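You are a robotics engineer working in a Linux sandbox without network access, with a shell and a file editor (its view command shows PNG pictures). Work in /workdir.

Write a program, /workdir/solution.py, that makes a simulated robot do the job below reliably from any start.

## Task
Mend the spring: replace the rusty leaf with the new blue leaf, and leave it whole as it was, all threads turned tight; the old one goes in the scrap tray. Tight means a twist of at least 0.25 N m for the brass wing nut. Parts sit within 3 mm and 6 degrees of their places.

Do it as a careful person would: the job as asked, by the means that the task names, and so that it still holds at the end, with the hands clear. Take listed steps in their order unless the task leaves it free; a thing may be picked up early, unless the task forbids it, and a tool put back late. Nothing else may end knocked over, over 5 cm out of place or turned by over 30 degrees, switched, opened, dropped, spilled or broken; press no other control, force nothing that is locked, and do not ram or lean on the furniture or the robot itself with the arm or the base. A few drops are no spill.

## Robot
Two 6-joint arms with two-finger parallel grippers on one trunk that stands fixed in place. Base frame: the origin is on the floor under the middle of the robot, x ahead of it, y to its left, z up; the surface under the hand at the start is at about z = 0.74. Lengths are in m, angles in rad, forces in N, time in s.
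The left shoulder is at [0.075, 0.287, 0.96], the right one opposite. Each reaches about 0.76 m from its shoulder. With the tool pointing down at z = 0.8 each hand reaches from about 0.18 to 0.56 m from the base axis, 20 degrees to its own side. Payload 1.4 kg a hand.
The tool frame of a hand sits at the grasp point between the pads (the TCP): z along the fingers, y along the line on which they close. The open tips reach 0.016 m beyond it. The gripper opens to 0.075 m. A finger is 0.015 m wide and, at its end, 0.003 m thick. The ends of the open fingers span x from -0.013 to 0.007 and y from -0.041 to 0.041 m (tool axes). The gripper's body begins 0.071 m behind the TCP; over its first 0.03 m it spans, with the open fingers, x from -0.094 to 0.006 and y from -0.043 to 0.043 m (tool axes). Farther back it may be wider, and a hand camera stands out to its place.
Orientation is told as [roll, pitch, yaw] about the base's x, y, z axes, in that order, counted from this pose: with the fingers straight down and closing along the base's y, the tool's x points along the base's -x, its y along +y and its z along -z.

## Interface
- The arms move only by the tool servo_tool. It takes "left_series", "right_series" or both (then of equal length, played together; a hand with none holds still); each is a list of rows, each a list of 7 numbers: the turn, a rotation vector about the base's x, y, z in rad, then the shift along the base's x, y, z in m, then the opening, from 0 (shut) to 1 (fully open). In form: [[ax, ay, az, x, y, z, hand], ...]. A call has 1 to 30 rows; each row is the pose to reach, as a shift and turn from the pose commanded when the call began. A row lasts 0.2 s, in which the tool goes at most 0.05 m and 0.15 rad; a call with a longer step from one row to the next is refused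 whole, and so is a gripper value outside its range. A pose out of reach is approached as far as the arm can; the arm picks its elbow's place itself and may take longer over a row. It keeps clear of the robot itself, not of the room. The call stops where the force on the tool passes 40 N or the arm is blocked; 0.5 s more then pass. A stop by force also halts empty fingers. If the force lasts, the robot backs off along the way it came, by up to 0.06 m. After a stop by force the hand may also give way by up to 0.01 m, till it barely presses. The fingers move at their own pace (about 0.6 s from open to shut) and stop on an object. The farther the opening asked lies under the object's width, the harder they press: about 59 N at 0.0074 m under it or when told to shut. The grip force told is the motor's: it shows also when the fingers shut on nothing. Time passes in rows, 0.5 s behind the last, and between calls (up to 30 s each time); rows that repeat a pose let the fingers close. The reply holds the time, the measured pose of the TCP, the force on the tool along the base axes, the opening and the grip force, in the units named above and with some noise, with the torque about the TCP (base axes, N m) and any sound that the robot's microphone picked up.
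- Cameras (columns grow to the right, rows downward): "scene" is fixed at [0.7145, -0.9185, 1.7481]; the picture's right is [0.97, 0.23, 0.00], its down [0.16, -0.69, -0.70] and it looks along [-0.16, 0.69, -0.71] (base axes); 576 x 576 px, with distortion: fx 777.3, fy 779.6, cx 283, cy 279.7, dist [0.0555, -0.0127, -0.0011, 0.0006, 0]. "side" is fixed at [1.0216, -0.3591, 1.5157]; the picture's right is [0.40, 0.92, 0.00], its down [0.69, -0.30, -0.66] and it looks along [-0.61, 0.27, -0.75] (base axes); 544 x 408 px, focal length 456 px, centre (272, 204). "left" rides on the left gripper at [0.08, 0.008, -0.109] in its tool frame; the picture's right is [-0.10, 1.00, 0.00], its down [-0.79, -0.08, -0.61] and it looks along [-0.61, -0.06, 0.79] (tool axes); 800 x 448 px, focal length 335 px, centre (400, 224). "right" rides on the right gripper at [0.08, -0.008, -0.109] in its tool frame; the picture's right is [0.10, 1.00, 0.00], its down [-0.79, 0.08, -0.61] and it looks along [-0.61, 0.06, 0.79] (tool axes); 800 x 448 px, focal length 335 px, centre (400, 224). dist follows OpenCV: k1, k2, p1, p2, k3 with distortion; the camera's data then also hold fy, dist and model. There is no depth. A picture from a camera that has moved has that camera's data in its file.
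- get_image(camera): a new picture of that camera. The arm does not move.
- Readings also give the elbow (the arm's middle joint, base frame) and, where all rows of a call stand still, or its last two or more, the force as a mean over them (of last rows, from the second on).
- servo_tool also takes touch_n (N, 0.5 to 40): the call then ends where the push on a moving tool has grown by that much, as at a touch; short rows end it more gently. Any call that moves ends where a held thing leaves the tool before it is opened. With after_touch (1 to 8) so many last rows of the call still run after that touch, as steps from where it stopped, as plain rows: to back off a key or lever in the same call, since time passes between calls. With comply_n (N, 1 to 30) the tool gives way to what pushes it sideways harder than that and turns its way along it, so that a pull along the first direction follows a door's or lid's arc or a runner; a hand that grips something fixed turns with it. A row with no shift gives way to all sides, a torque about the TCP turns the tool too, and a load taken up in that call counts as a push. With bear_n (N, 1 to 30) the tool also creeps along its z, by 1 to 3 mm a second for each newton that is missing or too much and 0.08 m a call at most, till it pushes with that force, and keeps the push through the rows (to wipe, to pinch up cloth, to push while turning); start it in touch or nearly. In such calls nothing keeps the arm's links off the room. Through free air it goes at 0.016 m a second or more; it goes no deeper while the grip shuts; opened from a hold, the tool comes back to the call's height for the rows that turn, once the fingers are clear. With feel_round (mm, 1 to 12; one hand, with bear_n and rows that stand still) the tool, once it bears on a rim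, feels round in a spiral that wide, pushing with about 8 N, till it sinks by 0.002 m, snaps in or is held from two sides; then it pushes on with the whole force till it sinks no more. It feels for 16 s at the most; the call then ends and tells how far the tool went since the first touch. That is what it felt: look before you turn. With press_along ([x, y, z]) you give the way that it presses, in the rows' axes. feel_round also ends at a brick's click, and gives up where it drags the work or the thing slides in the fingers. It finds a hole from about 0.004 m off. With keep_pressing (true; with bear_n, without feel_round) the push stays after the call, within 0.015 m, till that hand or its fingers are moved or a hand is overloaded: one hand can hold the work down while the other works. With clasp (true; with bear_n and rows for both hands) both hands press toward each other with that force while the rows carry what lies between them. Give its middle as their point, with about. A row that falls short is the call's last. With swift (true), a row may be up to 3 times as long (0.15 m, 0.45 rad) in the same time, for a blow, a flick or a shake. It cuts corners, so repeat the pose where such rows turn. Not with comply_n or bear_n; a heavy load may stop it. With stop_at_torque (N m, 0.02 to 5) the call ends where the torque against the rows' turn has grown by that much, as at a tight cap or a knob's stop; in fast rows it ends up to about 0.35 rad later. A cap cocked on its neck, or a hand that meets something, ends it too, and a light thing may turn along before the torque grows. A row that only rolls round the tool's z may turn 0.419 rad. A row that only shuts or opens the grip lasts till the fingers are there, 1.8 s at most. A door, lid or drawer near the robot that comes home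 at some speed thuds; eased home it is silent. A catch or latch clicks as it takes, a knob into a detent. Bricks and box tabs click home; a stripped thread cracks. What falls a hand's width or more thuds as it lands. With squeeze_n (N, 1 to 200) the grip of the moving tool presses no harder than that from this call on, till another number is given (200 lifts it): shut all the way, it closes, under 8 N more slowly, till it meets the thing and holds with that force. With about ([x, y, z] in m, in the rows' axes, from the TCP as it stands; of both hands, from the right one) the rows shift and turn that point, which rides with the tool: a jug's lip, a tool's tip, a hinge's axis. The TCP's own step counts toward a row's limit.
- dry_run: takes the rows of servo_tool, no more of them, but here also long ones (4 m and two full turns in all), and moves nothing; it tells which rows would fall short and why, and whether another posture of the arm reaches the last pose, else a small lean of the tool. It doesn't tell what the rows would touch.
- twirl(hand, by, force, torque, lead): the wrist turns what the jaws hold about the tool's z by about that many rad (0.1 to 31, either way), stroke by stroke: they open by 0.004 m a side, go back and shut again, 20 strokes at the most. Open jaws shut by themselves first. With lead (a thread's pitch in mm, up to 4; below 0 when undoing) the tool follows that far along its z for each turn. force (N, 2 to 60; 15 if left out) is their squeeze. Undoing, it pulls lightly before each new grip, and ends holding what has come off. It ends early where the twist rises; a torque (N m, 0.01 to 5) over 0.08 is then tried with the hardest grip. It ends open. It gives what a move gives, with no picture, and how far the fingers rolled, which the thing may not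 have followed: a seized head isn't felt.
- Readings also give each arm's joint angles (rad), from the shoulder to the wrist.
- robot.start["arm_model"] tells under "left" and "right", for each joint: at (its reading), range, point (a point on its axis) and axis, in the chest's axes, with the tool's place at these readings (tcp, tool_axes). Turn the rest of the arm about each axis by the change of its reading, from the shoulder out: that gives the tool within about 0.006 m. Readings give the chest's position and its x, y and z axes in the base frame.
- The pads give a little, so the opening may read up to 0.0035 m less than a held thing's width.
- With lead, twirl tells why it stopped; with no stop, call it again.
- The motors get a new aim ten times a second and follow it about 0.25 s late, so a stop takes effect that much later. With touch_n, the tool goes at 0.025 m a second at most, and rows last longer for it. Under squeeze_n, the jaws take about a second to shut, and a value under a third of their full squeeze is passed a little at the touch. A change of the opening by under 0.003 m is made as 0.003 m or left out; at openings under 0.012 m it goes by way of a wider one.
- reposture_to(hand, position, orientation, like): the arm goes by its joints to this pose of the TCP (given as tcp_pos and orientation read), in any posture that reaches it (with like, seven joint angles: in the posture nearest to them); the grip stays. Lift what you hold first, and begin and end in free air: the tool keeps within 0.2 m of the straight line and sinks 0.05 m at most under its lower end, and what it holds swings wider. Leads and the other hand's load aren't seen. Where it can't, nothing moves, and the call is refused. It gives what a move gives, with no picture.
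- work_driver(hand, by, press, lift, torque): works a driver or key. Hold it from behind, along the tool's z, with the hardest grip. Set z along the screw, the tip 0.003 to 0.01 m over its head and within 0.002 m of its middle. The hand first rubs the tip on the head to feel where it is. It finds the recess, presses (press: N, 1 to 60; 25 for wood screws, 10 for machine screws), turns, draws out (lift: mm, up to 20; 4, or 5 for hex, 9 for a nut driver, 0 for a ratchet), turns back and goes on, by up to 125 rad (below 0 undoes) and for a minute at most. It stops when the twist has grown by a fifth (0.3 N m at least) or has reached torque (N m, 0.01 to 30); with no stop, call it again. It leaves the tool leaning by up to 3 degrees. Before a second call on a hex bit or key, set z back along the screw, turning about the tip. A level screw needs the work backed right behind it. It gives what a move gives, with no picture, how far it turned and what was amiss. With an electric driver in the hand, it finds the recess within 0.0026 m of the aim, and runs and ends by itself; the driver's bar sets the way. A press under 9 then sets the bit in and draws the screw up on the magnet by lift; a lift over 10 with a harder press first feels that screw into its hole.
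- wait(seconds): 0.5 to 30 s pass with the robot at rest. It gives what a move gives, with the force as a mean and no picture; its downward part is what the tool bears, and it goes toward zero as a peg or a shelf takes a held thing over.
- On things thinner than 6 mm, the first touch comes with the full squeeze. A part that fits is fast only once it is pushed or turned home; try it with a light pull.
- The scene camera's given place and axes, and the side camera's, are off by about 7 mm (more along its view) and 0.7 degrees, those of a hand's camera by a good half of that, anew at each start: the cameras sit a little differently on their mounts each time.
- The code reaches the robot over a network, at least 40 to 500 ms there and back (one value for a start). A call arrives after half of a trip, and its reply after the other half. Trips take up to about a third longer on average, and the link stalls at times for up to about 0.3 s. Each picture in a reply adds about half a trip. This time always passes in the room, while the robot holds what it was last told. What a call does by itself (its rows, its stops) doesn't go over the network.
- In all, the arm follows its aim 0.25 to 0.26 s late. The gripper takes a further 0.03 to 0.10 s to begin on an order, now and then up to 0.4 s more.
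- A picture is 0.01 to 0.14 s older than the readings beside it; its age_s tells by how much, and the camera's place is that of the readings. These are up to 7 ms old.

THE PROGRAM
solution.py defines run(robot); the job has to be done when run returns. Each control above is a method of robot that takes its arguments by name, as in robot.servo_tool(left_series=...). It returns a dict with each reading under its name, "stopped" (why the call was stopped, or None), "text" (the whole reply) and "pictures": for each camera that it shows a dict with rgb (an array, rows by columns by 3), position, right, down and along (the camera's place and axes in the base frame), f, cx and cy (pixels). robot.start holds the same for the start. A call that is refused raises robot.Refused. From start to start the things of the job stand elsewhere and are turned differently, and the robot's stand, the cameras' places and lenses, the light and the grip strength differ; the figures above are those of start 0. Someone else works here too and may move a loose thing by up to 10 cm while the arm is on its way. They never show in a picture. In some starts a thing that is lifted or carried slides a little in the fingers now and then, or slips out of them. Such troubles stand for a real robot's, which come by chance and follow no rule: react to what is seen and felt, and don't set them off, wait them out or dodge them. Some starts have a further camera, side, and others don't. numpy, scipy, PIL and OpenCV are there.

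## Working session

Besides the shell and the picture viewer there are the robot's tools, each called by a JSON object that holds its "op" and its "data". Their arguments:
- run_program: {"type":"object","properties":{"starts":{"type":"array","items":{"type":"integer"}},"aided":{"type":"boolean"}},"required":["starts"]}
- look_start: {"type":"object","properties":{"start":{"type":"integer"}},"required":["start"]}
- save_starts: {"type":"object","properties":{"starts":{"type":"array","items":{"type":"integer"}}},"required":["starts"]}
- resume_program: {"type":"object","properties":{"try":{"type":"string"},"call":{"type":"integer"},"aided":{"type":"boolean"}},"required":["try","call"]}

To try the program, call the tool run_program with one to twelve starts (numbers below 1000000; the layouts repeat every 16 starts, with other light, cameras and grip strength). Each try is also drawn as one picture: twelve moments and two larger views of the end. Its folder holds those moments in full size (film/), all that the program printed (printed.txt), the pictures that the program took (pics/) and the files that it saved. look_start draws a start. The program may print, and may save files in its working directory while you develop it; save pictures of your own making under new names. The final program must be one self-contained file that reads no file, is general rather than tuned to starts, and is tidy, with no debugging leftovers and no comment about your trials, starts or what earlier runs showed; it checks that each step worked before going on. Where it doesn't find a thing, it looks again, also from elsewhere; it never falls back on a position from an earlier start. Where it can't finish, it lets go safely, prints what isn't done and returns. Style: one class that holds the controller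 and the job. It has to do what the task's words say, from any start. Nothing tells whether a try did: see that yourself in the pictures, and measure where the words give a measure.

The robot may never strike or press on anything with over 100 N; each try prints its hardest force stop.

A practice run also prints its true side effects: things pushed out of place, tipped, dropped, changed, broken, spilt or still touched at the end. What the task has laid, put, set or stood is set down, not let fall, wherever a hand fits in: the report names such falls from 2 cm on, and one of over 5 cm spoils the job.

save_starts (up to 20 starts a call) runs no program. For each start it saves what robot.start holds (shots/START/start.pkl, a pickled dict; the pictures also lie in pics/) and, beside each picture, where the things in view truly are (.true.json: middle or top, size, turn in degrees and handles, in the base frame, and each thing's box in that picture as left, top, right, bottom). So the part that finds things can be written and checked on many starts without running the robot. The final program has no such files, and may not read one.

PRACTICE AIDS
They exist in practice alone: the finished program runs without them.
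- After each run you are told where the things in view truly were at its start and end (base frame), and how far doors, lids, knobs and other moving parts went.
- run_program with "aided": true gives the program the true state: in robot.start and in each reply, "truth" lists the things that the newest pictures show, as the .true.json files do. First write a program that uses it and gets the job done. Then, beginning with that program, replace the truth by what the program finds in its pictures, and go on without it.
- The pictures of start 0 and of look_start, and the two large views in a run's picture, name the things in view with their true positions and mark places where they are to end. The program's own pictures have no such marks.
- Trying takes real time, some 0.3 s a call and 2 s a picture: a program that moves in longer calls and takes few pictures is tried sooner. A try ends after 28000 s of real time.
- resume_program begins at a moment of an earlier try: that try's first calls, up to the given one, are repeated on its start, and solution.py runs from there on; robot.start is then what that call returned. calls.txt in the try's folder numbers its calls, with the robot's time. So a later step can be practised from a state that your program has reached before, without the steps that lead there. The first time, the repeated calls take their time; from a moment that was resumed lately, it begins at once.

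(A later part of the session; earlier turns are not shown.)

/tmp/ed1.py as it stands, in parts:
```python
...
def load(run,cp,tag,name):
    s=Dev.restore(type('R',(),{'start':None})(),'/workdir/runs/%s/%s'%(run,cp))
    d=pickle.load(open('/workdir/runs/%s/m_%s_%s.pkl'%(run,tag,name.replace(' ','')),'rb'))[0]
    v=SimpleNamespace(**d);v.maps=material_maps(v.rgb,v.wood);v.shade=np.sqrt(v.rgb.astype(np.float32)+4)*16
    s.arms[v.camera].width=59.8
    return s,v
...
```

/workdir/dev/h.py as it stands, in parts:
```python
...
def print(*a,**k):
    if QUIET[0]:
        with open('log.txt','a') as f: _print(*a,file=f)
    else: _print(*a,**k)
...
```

```bash
cd /workdir; cmp solution.py sol_v4.py && echo same; grep -n "#" solution.py | grep -v "# -----" | cut -c1-150; echo; grep -n "open(\|print(\|pickle\|truth\|^import\|^from\|^class " solution.py; sed -n 1,14p solution.py; python3 - <<'E'
import ast,re
src=open('/workdir/solution.py').read();t=ast.parse(src)
names=[n.name for n in ast.walk(t) if isinstance(n,ast.FunctionDef)]
names+=[x.id for n in t.body if isinstance(n,ast.Assign) for g in n.targets for x in ast.walk(g) if isinstance(x,ast.Name)]
names+=[a.asname or a.name for n in t.body if isinstance(n,(ast.Import,ast.ImportFrom)) for a in n.names]
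print('unused:',[n for n in names if len(re.findall(r'\b%s\b'%n,src))<2])
E
```

```text
same
21:# Materials, with the mean and spread of their colours (see material_maps). PLAIN is anything but wood,
22:# and HOLE is a small patch that is darker than all round it.
496:            # Blur moves all edges a little inward or outward, which must not be taken for distance.
560:JOINT_FRICTION = np.array([3.3, 11, 6, 5.5, 6, 5]) * 1e-3   # rad by which a joint trails its command
561:JOINT_STIFFNESS = np.array([80, 80, 80, 20, 10, 10]) * 1e3   # N mm per rad
562:LEAST_ELBOW = 0.42   # rad; a straighter arm gains no reach and is hard to steer
1109:            # Where a slight tilt has led nowhere, the part is handled as if it lay flat.
1133:        view.maps[HOLE] = 1   # up in the air a hole need not look dark
1134:        # A picture tells little about distance, so the part is taken to slide across the line of sight.
1433:        # The part rides over the base plate, so only what stands higher than that is in its way.
1499:        # The jaws centre the part between them; along their faces it stays as it lay.
1829:        # A leaf that leans on the tray's wall from inside is left so, unless a hand can lay it flat.
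1850:        # Over the bolt the leaf hides the spring from the camera, so the hand first looks from beside it.

7:from functools import partial, reduce
8:from itertools import product
9:from types import SimpleNamespace
11:import cv2
12:import numpy as np
13:from numpy.linalg import inv, norm
14:from scipy import ndimage
15:from scipy.spatial.transform import Rotation
794:class SpringMender:
1949:            print("Trouble:", trouble)
1968:            print("Not done:", "; ".join(title for title, _ in steps))
1970:            print("The spring is mended.")
"""Mend a leaf spring: swap its rusty leaf for the blue one.

Lengths are in millimetres. Poses are 4 x 4 matrices in the frame of the spring's stand: x runs
along the spring, y from the pins' heads to their tips, z up from the table. The hand cameras
measure where the hands truly are by fitting a model of the spring to their pictures.
"""
from functools import partial, reduce
from itertools import product
from types import SimpleNamespace

import cv2
import numpy as np
from numpy.linalg import inv, norm
from scipy import ndimage
unused: ['__init__']
```

View /workdir/runs/078_start1623/film.png

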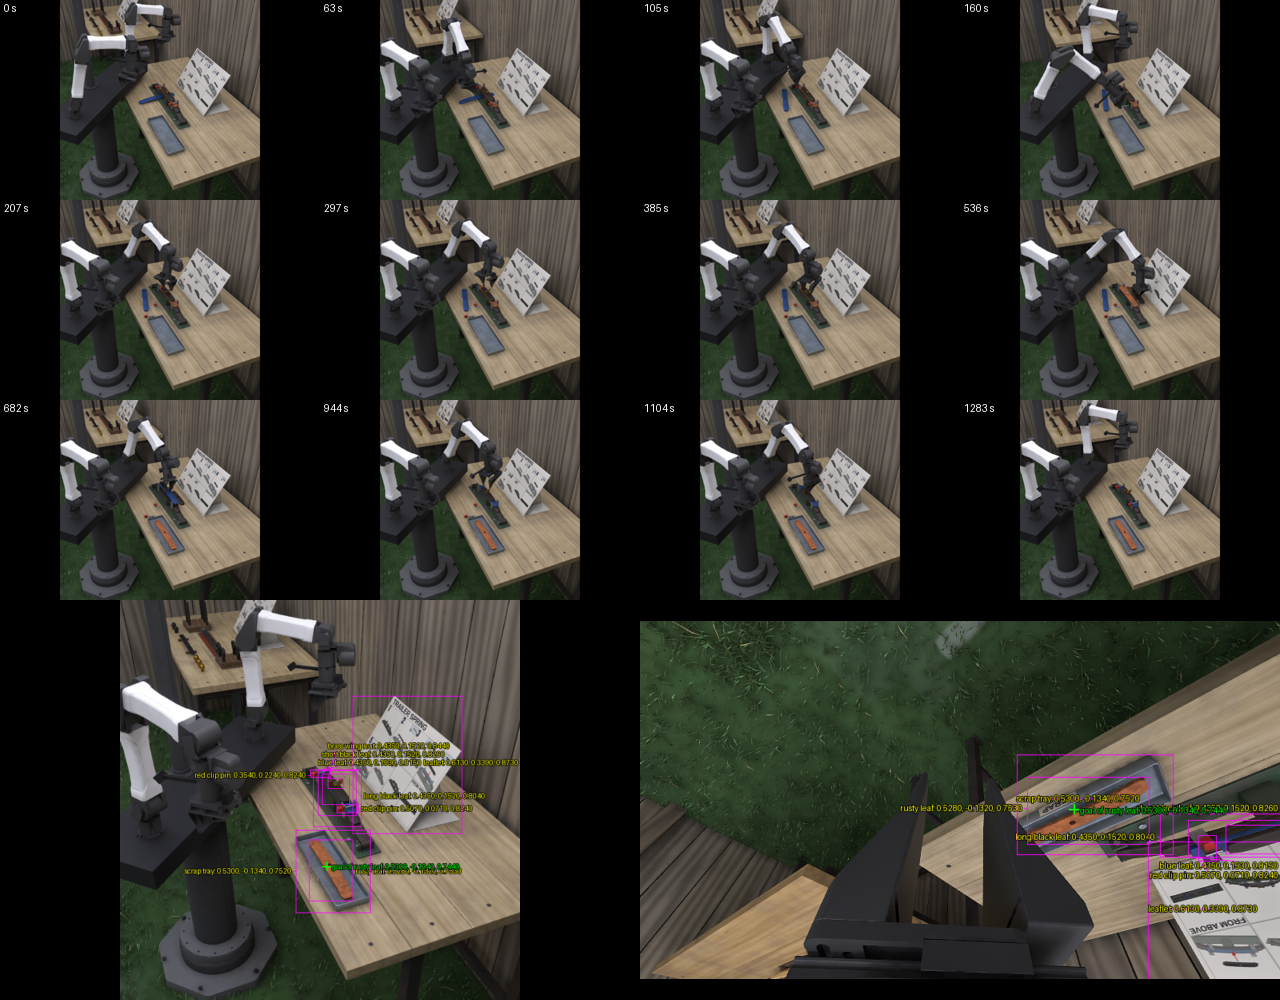

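```bash
cd /workdir; python3 - <<'E'
import pickle,glob
for f in sorted(glob.glob('runs/07[67]_start*/log.pkl')):
    log=pickle.load(open(f,'rb'))[0]
    w=[(n,r) for n,name,k,r in log if name=='wait' and k.get('seconds')==0.5]
    n,r=w[-1];crack=any('crack' in x[3].get('text','').lower() for x in log)
    print(f.split('/')[1],'last twist %.2f'%max(r['left_moment'][2],r['right_moment'][2]),'crack' if crack else '')
E
```

```text
076_start1408 last twist 0.64 
076_start1415 last twist 0.74 
077_start1504 last twist 0.65 
077_start1505 last twist 0.63 
077_start1506 last twist 0.71 
077_start1507 last twist 0.67 
077_start1508 last twist 0.67 
077_start1509 last twist 0.70 
077_start1510 last twist 0.70 
077_start1511 last twist 0.64 
077_start1512 last twist 0.66 
077_start1513 last twist 0.64 
077_start1514 last twist 0.64 
077_start1515 last twist 0.66 
```

{"op": "run_program", "data": {"starts": [1624,1625,1626,1627,1628,1629,1630,1631,1632,1633,1634,1635]}}

```text
start 1624: the program ran to its end; ended at 1253 s after 588 calls; force stops 0; side effects: none; picture: runs/079_start1624/film.png
truly, at the start (base frame, m): long black leaf middle [0.4, 0.187, 0.804], turned -45.0 degrees; blue leaf middle [0.348, 0.264, 0.749], turned -133.0 degrees; short black leaf middle [0.4, 0.187, 0.826], turned -45.0 degrees; red clip pin middle [0.318, 0.259, 0.824], turned -45.0 degrees; red clip pin middle [0.471, 0.106, 0.824], turned -45.0 degrees; brass wing nut middle [0.4, 0.187, 0.844], turned -45.0 degrees; rusty leaf middle [0.4, 0.187, 0.815], turned -45.0 degrees; scrap top [0.495, -0.099, 0.744], turned -45.0 degrees; scrap tray middle [0.495, -0.099, 0.752], turned -45.0 degrees
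truly, at the end (base frame, m): long black leaf middle [0.4, 0.187, 0.804], turned -45.0 degrees; blue leaf middle [0.399, 0.188, 0.815], turned 135.0 degrees; short black leaf middle [0.4, 0.187, 0.826], turned -45.0 degrees; red clip pin middle [0.318, 0.259, 0.824], turned -45.0 degrees; red clip pin middle [0.471, 0.107, 0.824], turned -45.0 degrees; brass wing nut middle [0.4, 0.187, 0.844], turned 37.0 degrees; rusty leaf middle [0.493, -0.097, 0.753], turned -45.0 degrees; scrap top [0.495, -0.099, 0.744], turned -45.0 degrees; leaflet middle [0.651, 0.402, 0.873], turned -46.0 degrees; scrap tray middle [0.495, -0.099, 0.752], turned -45.0 degrees
Trouble: stopped in row 17 (left hand): the held thing left the tool; the commanded pose is now the measured one
The spring is mended.

start 1625: the program ran to its end; ended at 1321 s after 607 calls; force stops 0; side effects: none; picture: runs/079_start1625/film.png
truly, at the start (base frame, m): long black leaf middle [0.47, 0.117, 0.804], turned -45.0 degrees; blue leaf middle [0.263, 0.12, 0.749], turned -48.0 degrees; short black leaf middle [0.47, 0.117, 0.826], turned -45.0 degrees; red clip pin middle [0.389, 0.189, 0.824], turned -45.0 degrees; red clip pin middle [0.542, 0.036, 0.824], turned -45.0 degrees; brass wing nut middle [0.47, 0.117, 0.844], turned -45.0 degrees; rusty leaf middle [0.47, 0.117, 0.815], turned -45.0 degrees; scrap top [0.566, -0.169, 0.744], turned -45.0 degrees; leaflet middle [0.58, 0.308, 0.873], turned -25.0 degrees; scrap tray middle [0.566, -0.169, 0.752], turned -45.0 degrees
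truly, at the end (base frame, m): long black leaf middle [0.47, 0.117, 0.804], turned -45.0 degrees; blue leaf middle [0.47, 0.117, 0.815], turned -45.0 degrees; short black leaf middle [0.469, 0.117, 0.826], turned -44.0 degrees; red clip pin middle [0.389, 0.189, 0.824], turned -45.0 degrees; red clip pin middle [0.542, 0.036, 0.824], turned -45.0 degrees; brass wing nut middle [0.47, 0.117, 0.844], turned 37.0 degrees; rusty leaf middle [0.564, -0.169, 0.753], turned 139.0 degrees; scrap top [0.566, -0.169, 0.744], turned -45.0 degrees; leaflet middle [0.58, 0.308, 0.873], turned -25.0 degrees; scrap tray middle [0.566, -0.169, 0.752], turned -45.0 degrees
The spring is mended.

start 1626: the program ran to its end; ended at 1474 s after 610 calls; force stops 0; side effects: none; picture: runs/079_start1626/film.png
truly, at the start (base frame, m): long black leaf middle [0.47, 0.046, 0.804], turned -45.0 degrees; blue leaf middle [0.259, 0.111, 0.749], turned -38.0 degrees; short black leaf middle [0.47, 0.046, 0.826], turned -45.0 degrees; red clip pin middle [0.389, 0.118, 0.824], turned -45.0 degrees; red clip pin middle [0.542, -0.035, 0.824], turned -45.0 degrees; brass wing nut middle [0.47, 0.046, 0.844], turned -45.0 degrees; rusty leaf middle [0.47, 0.046, 0.815], turned -45.0 degrees; scrap top [0.566, -0.24, 0.744], turned -45.0 degrees; scrap tray middle [0.566, -0.24, 0.752], turned -45.0 degrees; leaflet middle [0.594, 0.259, 0.873], turned -45.0 degrees
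truly, at the end (base frame, m): long black leaf middle [0.47, 0.046, 0.804], turned -45.0 degrees; blue leaf middle [0.47, 0.047, 0.815], turned -45.0 degrees; short black leaf middle [0.47, 0.047, 0.826], turned -45.0 degrees; red clip pin middle [0.39, 0.117, 0.824], turned -45.0 degrees; red clip pin middle [0.542, -0.035, 0.824], turned -45.0 degrees; brass wing nut middle [0.47, 0.046, 0.844], turned 29.0 degrees; rusty leaf middle [0.561, -0.238, 0.753], turned 139.0 degrees; scrap top [0.566, -0.24, 0.744], turned -45.0 degrees; leaflet middle [0.594, 0.259, 0.873], turned -45.0 degrees; scrap tray middle [0.566, -0.24, 0.752], turned -45.0 degrees
Trouble: something is in the right hand's way
The spring is mended.

start 1627: the program ran to its end; ended at 1181 s after 576 calls; force stops 0; side effects: none; picture: runs/079_start1627/film.png
truly, at the start (base frame, m): long black leaf middle [0.4, 0.258, 0.804], turned -45.0 degrees; blue leaf middle [0.169, 0.404, 0.749], turned -62.0 degrees; short black leaf middle [0.4, 0.258, 0.826], turned -45.0 degrees; red clip pin middle [0.318, 0.33, 0.824], turned -45.0 degrees; red clip pin middle [0.471, 0.177, 0.824], turned -45.0 degrees; brass wing nut middle [0.4, 0.258, 0.844], turned -45.0 degrees; rusty leaf middle [0.4, 0.258, 0.815], turned -45.0 degrees; scrap top [0.422, 0.081, 0.744], turned -43.0 degrees; leaflet middle [0.491, 0.47, 0.873], turned -65.0 degrees; scrap tray middle [0.422, 0.081, 0.752], turned -43.0 degrees
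truly, at the end (base frame, m): long black leaf middle [0.4, 0.258, 0.804], turned -45.0 degrees; blue leaf middle [0.399, 0.258, 0.815], turned -45.0 degrees; short black leaf middle [0.399, 0.258, 0.826], turned -45.0 degrees; red clip pin middle [0.318, 0.33, 0.824], turned -45.0 degrees; red clip pin middle [0.471, 0.177, 0.824], turned -45.0 degrees; brass wing nut middle [0.4, 0.258, 0.844], turned 55.0 degrees; rusty leaf middle [0.415, 0.084, 0.753], turned -43.0 degrees; scrap top [0.422, 0.081, 0.744], turned -42.0 degrees; leaflet middle [0.491, 0.47, 0.873], turned -65.0 degrees; scrap tray middle [0.422, 0.081, 0.752], turned -42.0 degrees
The spring is mended.

start 1628: the program ran to its end; ended at 1398 s after 550 calls; force stops 0; side effects: none; picture: runs/079_start1628/film.png
truly, at the start (base frame, m): long black leaf middle [0.435, 0.152, 0.804], turned -45.0 degrees; blue leaf middle [0.264, 0.213, 0.749], turned -48.0 degrees; short black leaf middle [0.435, 0.152, 0.826], turned -45.0 degrees; red clip pin middle [0.354, 0.224, 0.824], turned -45.0 degrees; red clip pin middle [0.507, 0.071, 0.824], turned -45.0 degrees; brass wing nut middle [0.435, 0.152, 0.844], turned -45.0 degrees; rusty leaf middle [0.435, 0.152, 0.815], turned -45.0 degrees; scrap top [0.53, -0.134, 0.744], turned -45.0 degrees; scrap tray middle [0.53, -0.134, 0.752], turned -45.0 degrees; leaflet middle [0.626, 0.35, 0.873], turned -53.0 degrees
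truly, at the end (base frame, m): long black leaf middle [0.435, 0.152, 0.804], turned -45.0 degrees; blue leaf middle [0.434, 0.152, 0.815], turned -45.0 degrees; short black leaf middle [0.435, 0.152, 0.826], turned -45.0 degrees; red clip pin middle [0.353, 0.224, 0.824], turned -44.0 degrees; red clip pin middle [0.506, 0.071, 0.824], turned -45.0 degrees; brass wing nut middle [0.435, 0.152, 0.844], turned 45.0 degrees; rusty leaf middle [0.526, -0.13, 0.753], turned -45.0 degrees; scrap top [0.53, -0.134, 0.744], turned -45.0 degrees; leaflet middle [0.626, 0.35, 0.873], turned -53.0 degrees; scrap tray middle [0.53, -0.134, 0.752], turned -45.0 degrees
Trouble: the fingers have caught the leaf below too
The spring is mended.

start 1629: the program ran to its end; ended at 1311 s after 612 calls; force stops 0; side effects: none; picture: runs/079_start1629/film.png
truly, at the start (base frame, m): long black leaf middle [0.47, 0.046, 0.804], turned -45.0 degrees; blue leaf middle [0.24, 0.139, 0.749], turned -52.0 degrees; short black leaf middle [0.47, 0.046, 0.826], turned -45.0 degrees; red clip pin middle [0.389, 0.118, 0.824], turned -45.0 degrees; red clip pin middle [0.542, -0.035, 0.824], turned -45.0 degrees; brass wing nut middle [0.47, 0.046, 0.844], turned -45.0 degrees; rusty leaf middle [0.47, 0.046, 0.815], turned -45.0 degrees; scrap top [0.566, -0.24, 0.744], turned -45.0 degrees; leaflet middle [0.565, 0.268, 0.873], turned -25.0 degrees; scrap tray middle [0.566, -0.24, 0.752], turned -45.0 degrees
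truly, at the end (base frame, m): long black leaf middle [0.47, 0.046, 0.804], turned -45.0 degrees; blue leaf middle [0.47, 0.046, 0.815], turned -45.0 degrees; short black leaf middle [0.47, 0.046, 0.826], turned -45.0 degrees; red clip pin middle [0.389, 0.118, 0.824], turned -44.0 degrees; red clip pin middle [0.542, -0.035, 0.824], turned -44.0 degrees; brass wing nut middle [0.47, 0.046, 0.844], turned 32.0 degrees; rusty leaf middle [0.563, -0.238, 0.753], turned 139.0 degrees; scrap top [0.566, -0.24, 0.744], turned -45.0 degrees; leaflet middle [0.565, 0.268, 0.873], turned -25.0 degrees; scrap tray middle [0.566, -0.24, 0.752], turned -45.0 degrees
Trouble: stopped in row 4 (left hand): the held thing left the tool; the commanded pose is now the measured one
The spring is mended.

start 1630: the program ran to its end; ended at 1130 s after 552 calls; force stops 0; side effects: none; picture: runs/079_start1630/film.png
truly, at the start (base frame, m): long black leaf middle [0.435, 0.081, 0.804], turned -45.0 degrees; blue leaf middle [0.255, 0.15, 0.749], turned -65.0 degrees; short black leaf middle [0.435, 0.081, 0.826], turned -45.0 degrees; red clip pin middle [0.354, 0.153, 0.824], turned -45.0 degrees; red clip pin middle [0.507, 0.0, 0.824], turned -45.0 degrees; brass wing nut middle [0.435, 0.081, 0.844], turned -45.0 degrees; rusty leaf middle [0.435, 0.081, 0.815], turned -45.0 degrees; scrap top [0.53, -0.205, 0.744], turned -45.0 degrees; leaflet middle [0.602, 0.307, 0.873], turned -51.0 degrees; scrap tray middle [0.53, -0.205, 0.752], turned -45.0 degrees
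truly, at the end (base frame, m): long black leaf middle [0.435, 0.081, 0.804], turned -45.0 degrees; blue leaf middle [0.434, 0.082, 0.815], turned -45.0 degrees; short black leaf middle [0.434, 0.081, 0.826], turned -45.0 degrees; red clip pin middle [0.354, 0.153, 0.824], turned -45.0 degrees; red clip pin middle [0.507, 0.0, 0.824], turned -45.0 degrees; brass wing nut middle [0.435, 0.082, 0.844], turned 29.0 degrees; rusty leaf middle [0.523, -0.202, 0.753], turned 139.0 degrees; scrap top [0.53, -0.205, 0.744], turned -45.0 degrees; leaflet middle [0.602, 0.307, 0.873], turned -51.0 degrees; scrap tray middle [0.53, -0.205, 0.752], turned -45.0 degrees
The spring is mended.

start 1631: the program ran to its end; ended at 1324 s after 592 calls; force stops 0; side effects: none; picture: runs/079_start1631/film.png
truly, at the start (base frame, m): long black leaf middle [0.47, 0.046, 0.804], turned -45.0 degrees; blue leaf middle [0.305, 0.108, 0.749], turned -49.0 degrees; short black leaf middle [0.47, 0.046, 0.826], turned -45.0 degrees; red clip pin middle [0.389, 0.118, 0.824], turned -45.0 degrees; red clip pin middle [0.542, -0.035, 0.824], turned -45.0 degrees; brass wing nut middle [0.47, 0.046, 0.844], turned -45.0 degrees; rusty leaf middle [0.47, 0.046, 0.815], turned -45.0 degrees; scrap top [0.566, -0.24, 0.744], turned -45.0 degrees; scrap tray middle [0.566, -0.24, 0.752], turned -45.0 degrees
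truly, at the end (base frame, m): long black leaf middle [0.47, 0.046, 0.804], turned -45.0 degrees; blue leaf middle [0.469, 0.046, 0.815], turned -45.0 degrees; short black leaf middle [0.469, 0.046, 0.826], turned -45.0 degrees; red clip pin middle [0.389, 0.118, 0.824], turned -45.0 degrees; red clip pin middle [0.541, -0.035, 0.824], turned -45.0 degrees; brass wing nut middle [0.47, 0.046, 0.844], turned 21.0 degrees; rusty leaf middle [0.561, -0.24, 0.753], turned 139.0 degrees; scrap top [0.566, -0.24, 0.744], turned -45.0 degrees; scrap tray middle [0.566, -0.24, 0.752], turned -45.0 degrees; leaflet middle [0.615, 0.146, 0.873], turned -36.0 degrees
The spring is mended.

start 1632: the program ran to its end; ended at 1483 s after 662 calls; force stops 0; side effects: none; picture: runs/079_start1632/film.png
truly, at the start (base frame, m): long black leaf middle [0.47, 0.046, 0.804], turned -45.0 degrees; blue leaf middle [0.281, 0.096, 0.749], turned -50.0 degrees; short black leaf middle [0.47, 0.046, 0.826], turned -45.0 degrees; red clip pin middle [0.389, 0.118, 0.824], turned -45.0 degrees; red clip pin middle [0.542, -0.035, 0.824], turned -45.0 degrees; brass wing nut middle [0.47, 0.046, 0.844], turned -45.0 degrees; rusty leaf middle [0.47, 0.046, 0.815], turned -45.0 degrees; scrap top [0.566, -0.24, 0.744], turned -45.0 degrees; scrap tray middle [0.566, -0.24, 0.752], turned -45.0 degrees
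truly, at the end (base frame, m): long black leaf middle [0.47, 0.046, 0.804], turned -45.0 degrees; blue leaf middle [0.47, 0.047, 0.815], turned -45.0 degrees; short black leaf middle [0.471, 0.046, 0.826], turned -45.0 degrees; red clip pin middle [0.389, 0.118, 0.824], turned -45.0 degrees; red clip pin middle [0.542, -0.035, 0.824], turned -45.0 degrees; brass wing nut middle [0.47, 0.046, 0.844], turned 24.0 degrees; rusty leaf middle [0.557, -0.236, 0.753], turned -41.0 degrees; scrap top [0.566, -0.24, 0.744], turned -45.0 degrees; scrap tray middle [0.566, -0.24, 0.752], turned -45.0 degrees; leaflet middle [0.69, 0.267, 0.873], turned -39.0 degrees
Trouble: no hand can get at the blue leaf
The spring is mended.

start 1633: the program ran to its end; ended at 1296 s after 528 calls; force stops 0; side effects: none; picture: runs/079_start1633/film.png
truly, at the start (base frame, m): long black leaf middle [0.435, 0.223, 0.804], turned -45.0 degrees; blue leaf middle [0.24, 0.177, 0.749], turned -36.0 degrees; short black leaf middle [0.435, 0.223, 0.826], turned -45.0 degrees; red clip pin middle [0.354, 0.294, 0.824], turned -45.0 degrees; red clip pin middle [0.507, 0.142, 0.824], turned -45.0 degrees; brass wing nut middle [0.435, 0.223, 0.844], turned -45.0 degrees; rusty leaf middle [0.435, 0.223, 0.815], turned -45.0 degrees; scrap top [0.53, -0.064, 0.744], turned -45.0 degrees; scrap tray middle [0.53, -0.064, 0.752], turned -45.0 degrees; leaflet middle [0.594, 0.416, 0.873], turned -63.0 degrees
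truly, at the end (base frame, m): long black leaf middle [0.435, 0.223, 0.804], turned -45.0 degrees; blue leaf middle [0.434, 0.223, 0.815], turned -45.0 degrees; short black leaf middle [0.435, 0.222, 0.826], turned -45.0 degrees; red clip pin middle [0.354, 0.294, 0.824], turned -44.0 degrees; red clip pin middle [0.506, 0.142, 0.824], turned -45.0 degrees; brass wing nut middle [0.435, 0.223, 0.844], turned 56.0 degrees; rusty leaf middle [0.53, -0.064, 0.753], turned -45.0 degrees; scrap top [0.53, -0.064, 0.744], turned -45.0 degrees; leaflet middle [0.594, 0.416, 0.873], turned -63.0 degrees
The spring is mended.

start 1634: the program ran to its end; ended at 1135 s after 552 calls; force stops 0; side effects: none; picture: runs/079_start1634/film.png
truly, at the start (base frame, m): long black leaf middle [0.4, 0.187, 0.804], turned -45.0 degrees; blue leaf middle [0.267, 0.146, 0.749], turned -37.0 degrees; short black leaf middle [0.4, 0.187, 0.826], turned -45.0 degrees; red clip pin middle [0.318, 0.259, 0.824], turned -45.0 degrees; red clip pin middle [0.471, 0.106, 0.824], turned -45.0 degrees; brass wing nut middle [0.4, 0.187, 0.844], turned -45.0 degrees; rusty leaf middle [0.4, 0.187, 0.815], turned -45.0 degrees; scrap top [0.495, -0.099, 0.744], turned -45.0 degrees; scrap tray middle [0.495, -0.099, 0.752], turned -45.0 degrees; leaflet middle [0.5, 0.342, 0.873], turned -57.0 degrees
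truly, at the end (base frame, m): long black leaf middle [0.4, 0.187, 0.804], turned -45.0 degrees; blue leaf middle [0.4, 0.188, 0.815], turned -45.0 degrees; short black leaf middle [0.399, 0.187, 0.826], turned -45.0 degrees; red clip pin middle [0.317, 0.259, 0.824], turned -45.0 degrees; red clip pin middle [0.471, 0.106, 0.824], turned -46.0 degrees; brass wing nut middle [0.4, 0.187, 0.844], turned 36.0 degrees; rusty leaf middle [0.49, -0.098, 0.753], turned -45.0 degrees; scrap top [0.495, -0.099, 0.744], turned -45.0 degrees; leaflet middle [0.5, 0.342, 0.873], turned -57.0 degrees; scrap tray middle [0.495, -0.099, 0.752], turned -45.0 degrees
The spring is mended.

start 1635: the program ran to its end; ended at 1148 s after 559 calls; force stops 0; side effects: none; picture: runs/079_start1635/film.png
truly, at the start (base frame, m): long black leaf middle [0.47, 0.258, 0.804], turned -45.0 degrees; blue leaf middle [0.209, 0.439, 0.749], turned -51.0 degrees; short black leaf middle [0.47, 0.258, 0.826], turned -45.0 degrees; red clip pin middle [0.389, 0.33, 0.824], turned -45.0 degrees; red clip pin middle [0.542, 0.177, 0.824], turned -45.0 degrees; brass wing nut middle [0.47, 0.258, 0.844], turned -45.0 degrees; rusty leaf middle [0.47, 0.258, 0.815], turned -45.0 degrees; scrap top [0.566, -0.028, 0.744], turned -45.0 degrees; scrap tray middle [0.566, -0.028, 0.752], turned -45.0 degrees; leaflet middle [0.561, 0.487, 0.873], turned -66.0 degrees
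truly, at the end (base frame, m): long black leaf middle [0.47, 0.258, 0.804], turned -45.0 degrees; blue leaf middle [0.47, 0.259, 0.815], turned -45.0 degrees; short black leaf middle [0.47, 0.258, 0.826], turned -45.0 degrees; red clip pin middle [0.389, 0.33, 0.824], turned -45.0 degrees; red clip pin middle [0.542, 0.177, 0.824], turned -45.0 degrees; brass wing nut middle [0.47, 0.258, 0.844], turned 52.0 degrees; rusty leaf middle [0.567, -0.027, 0.753], turned -45.0 degrees; scrap top [0.566, -0.028, 0.744], turned -45.0 degrees; leaflet middle [0.561, 0.487, 0.873], turned -66.0 degrees
The spring is mended.
```

```bash
cd /workdir && cmp solution.py sol_v4.py && echo identical && python3 -c "import ast;ast.parse(open('solution.py').read());print('parses')" && wc -l solution.py && grep -n "^class \|^def \|^import \|^from " solution.py; grep -nE "open\(|truth|pickle|imwrite|np\.load|np\.save" solution.py | head
```

```text
identical
parses
1974 solution.py
7:from functools import partial, reduce
8:from itertools import product
9:from types import SimpleNamespace
11:import cv2
12:import numpy as np
13:from numpy.linalg import inv, norm
14:from scipy import ndimage
15:from scipy.spatial.transform import Rotation
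57:def frame(rotation=np.eye(3), position=(0, 0, 0)):
63:def rotation(vector):
67:def rotation_vector(matrix):
71:def shift(x=0.0, y=0.0, z=0.0):
75:def turn(axis, degrees):
79:def carry(pose, points):
83:def nudge(pose, step):
88:def gap(start, goal):
93:def near(pose, other, millimetres, degrees):
98:def heading(pose):
102:def level(x, y, z, yaw):
110:def spread(millimetres, degrees):
115:def grip(position, yaw, lean):
120:def turned_spread(covariance, pose):
126:def pinch(point, yaw, lean, tilt=0.0):
134:def prism(polygon, low, high, axis=2):
138:def box(x0, x1, y0, y1, z0, z1):
142:def rod(radius, low, high, axis=2, sides=12):
147:def solid(pieces):
176:def leaf_pieces(half_length, material, top=0.0, tip_width=11.1):
189:def leaf_solid(half_length, material):
200:def stand_solid():
216:def pin_solid():
222:def nut_solid():
227:def tipped(shape, tilt, roll=0.0):
233:def tray_solid():
239:def trunk_solid():
245:def hand_points(hand, opening):
254:def gripper_solid(hand, opening):
274:def log_colours(rgb):
280:def table_colour(view):
288:def material_maps(rgb, wood):
300:def read_picture(picture, wood=None):
316:def project(view, points):
320:def rays_through(view, pixels):
324:def pick(image, pixels, outside=0.0):
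328:def cast(bodies, rays):
354:def outline(view, bodies, names, spacing=4.0):
389:def find_edges(view, pixels, across, reach):
405:def probes(view, bodies, names):
424:def cover(view, bodies):
436:def search(view, groups, anchor, covariance, hidden):
461:def fit(view, bodies, names, anchor, covariance, riders=()):
509:def plan_view(view, image, middle, half_size, cell, height, outside=0.0):
518:def spot(view, bodies, middle, radius, covers=(), others=(), barred=lambda x, y: 0):
565:def reading_pose(reply, hand):
570:def read_arm(start, hand):
586:def forward(arm, joints):
598:def inverse(arm, goal, joints, slack=0.0):
614:def in_short_steps(arm, commands):
624:def friction_lead(lead, change):
631:def strain(arm, poses, daring=0.0):
649:def error_basis(pose, jacobian):
656:def error_variances(node, others):
678:def stamp(field, shape, pose):
691:def overhead(field):
696:def clearance(field, poses, points):
706:def crowding(room, least, enough):
710:def flood(start, costs):
719:def trace_back(sums, cell):
730:def loose_part(shape, home, lies, fitted=True, weight=0.0, **fitting):
742:def leaf_part(half_length, material, top, rest_height, fitted=True):
764:def pin_part(x):
772:def nut_part():
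789:def require(condition, trouble):
794:class SpringMender:
1973:def run(robot):
```

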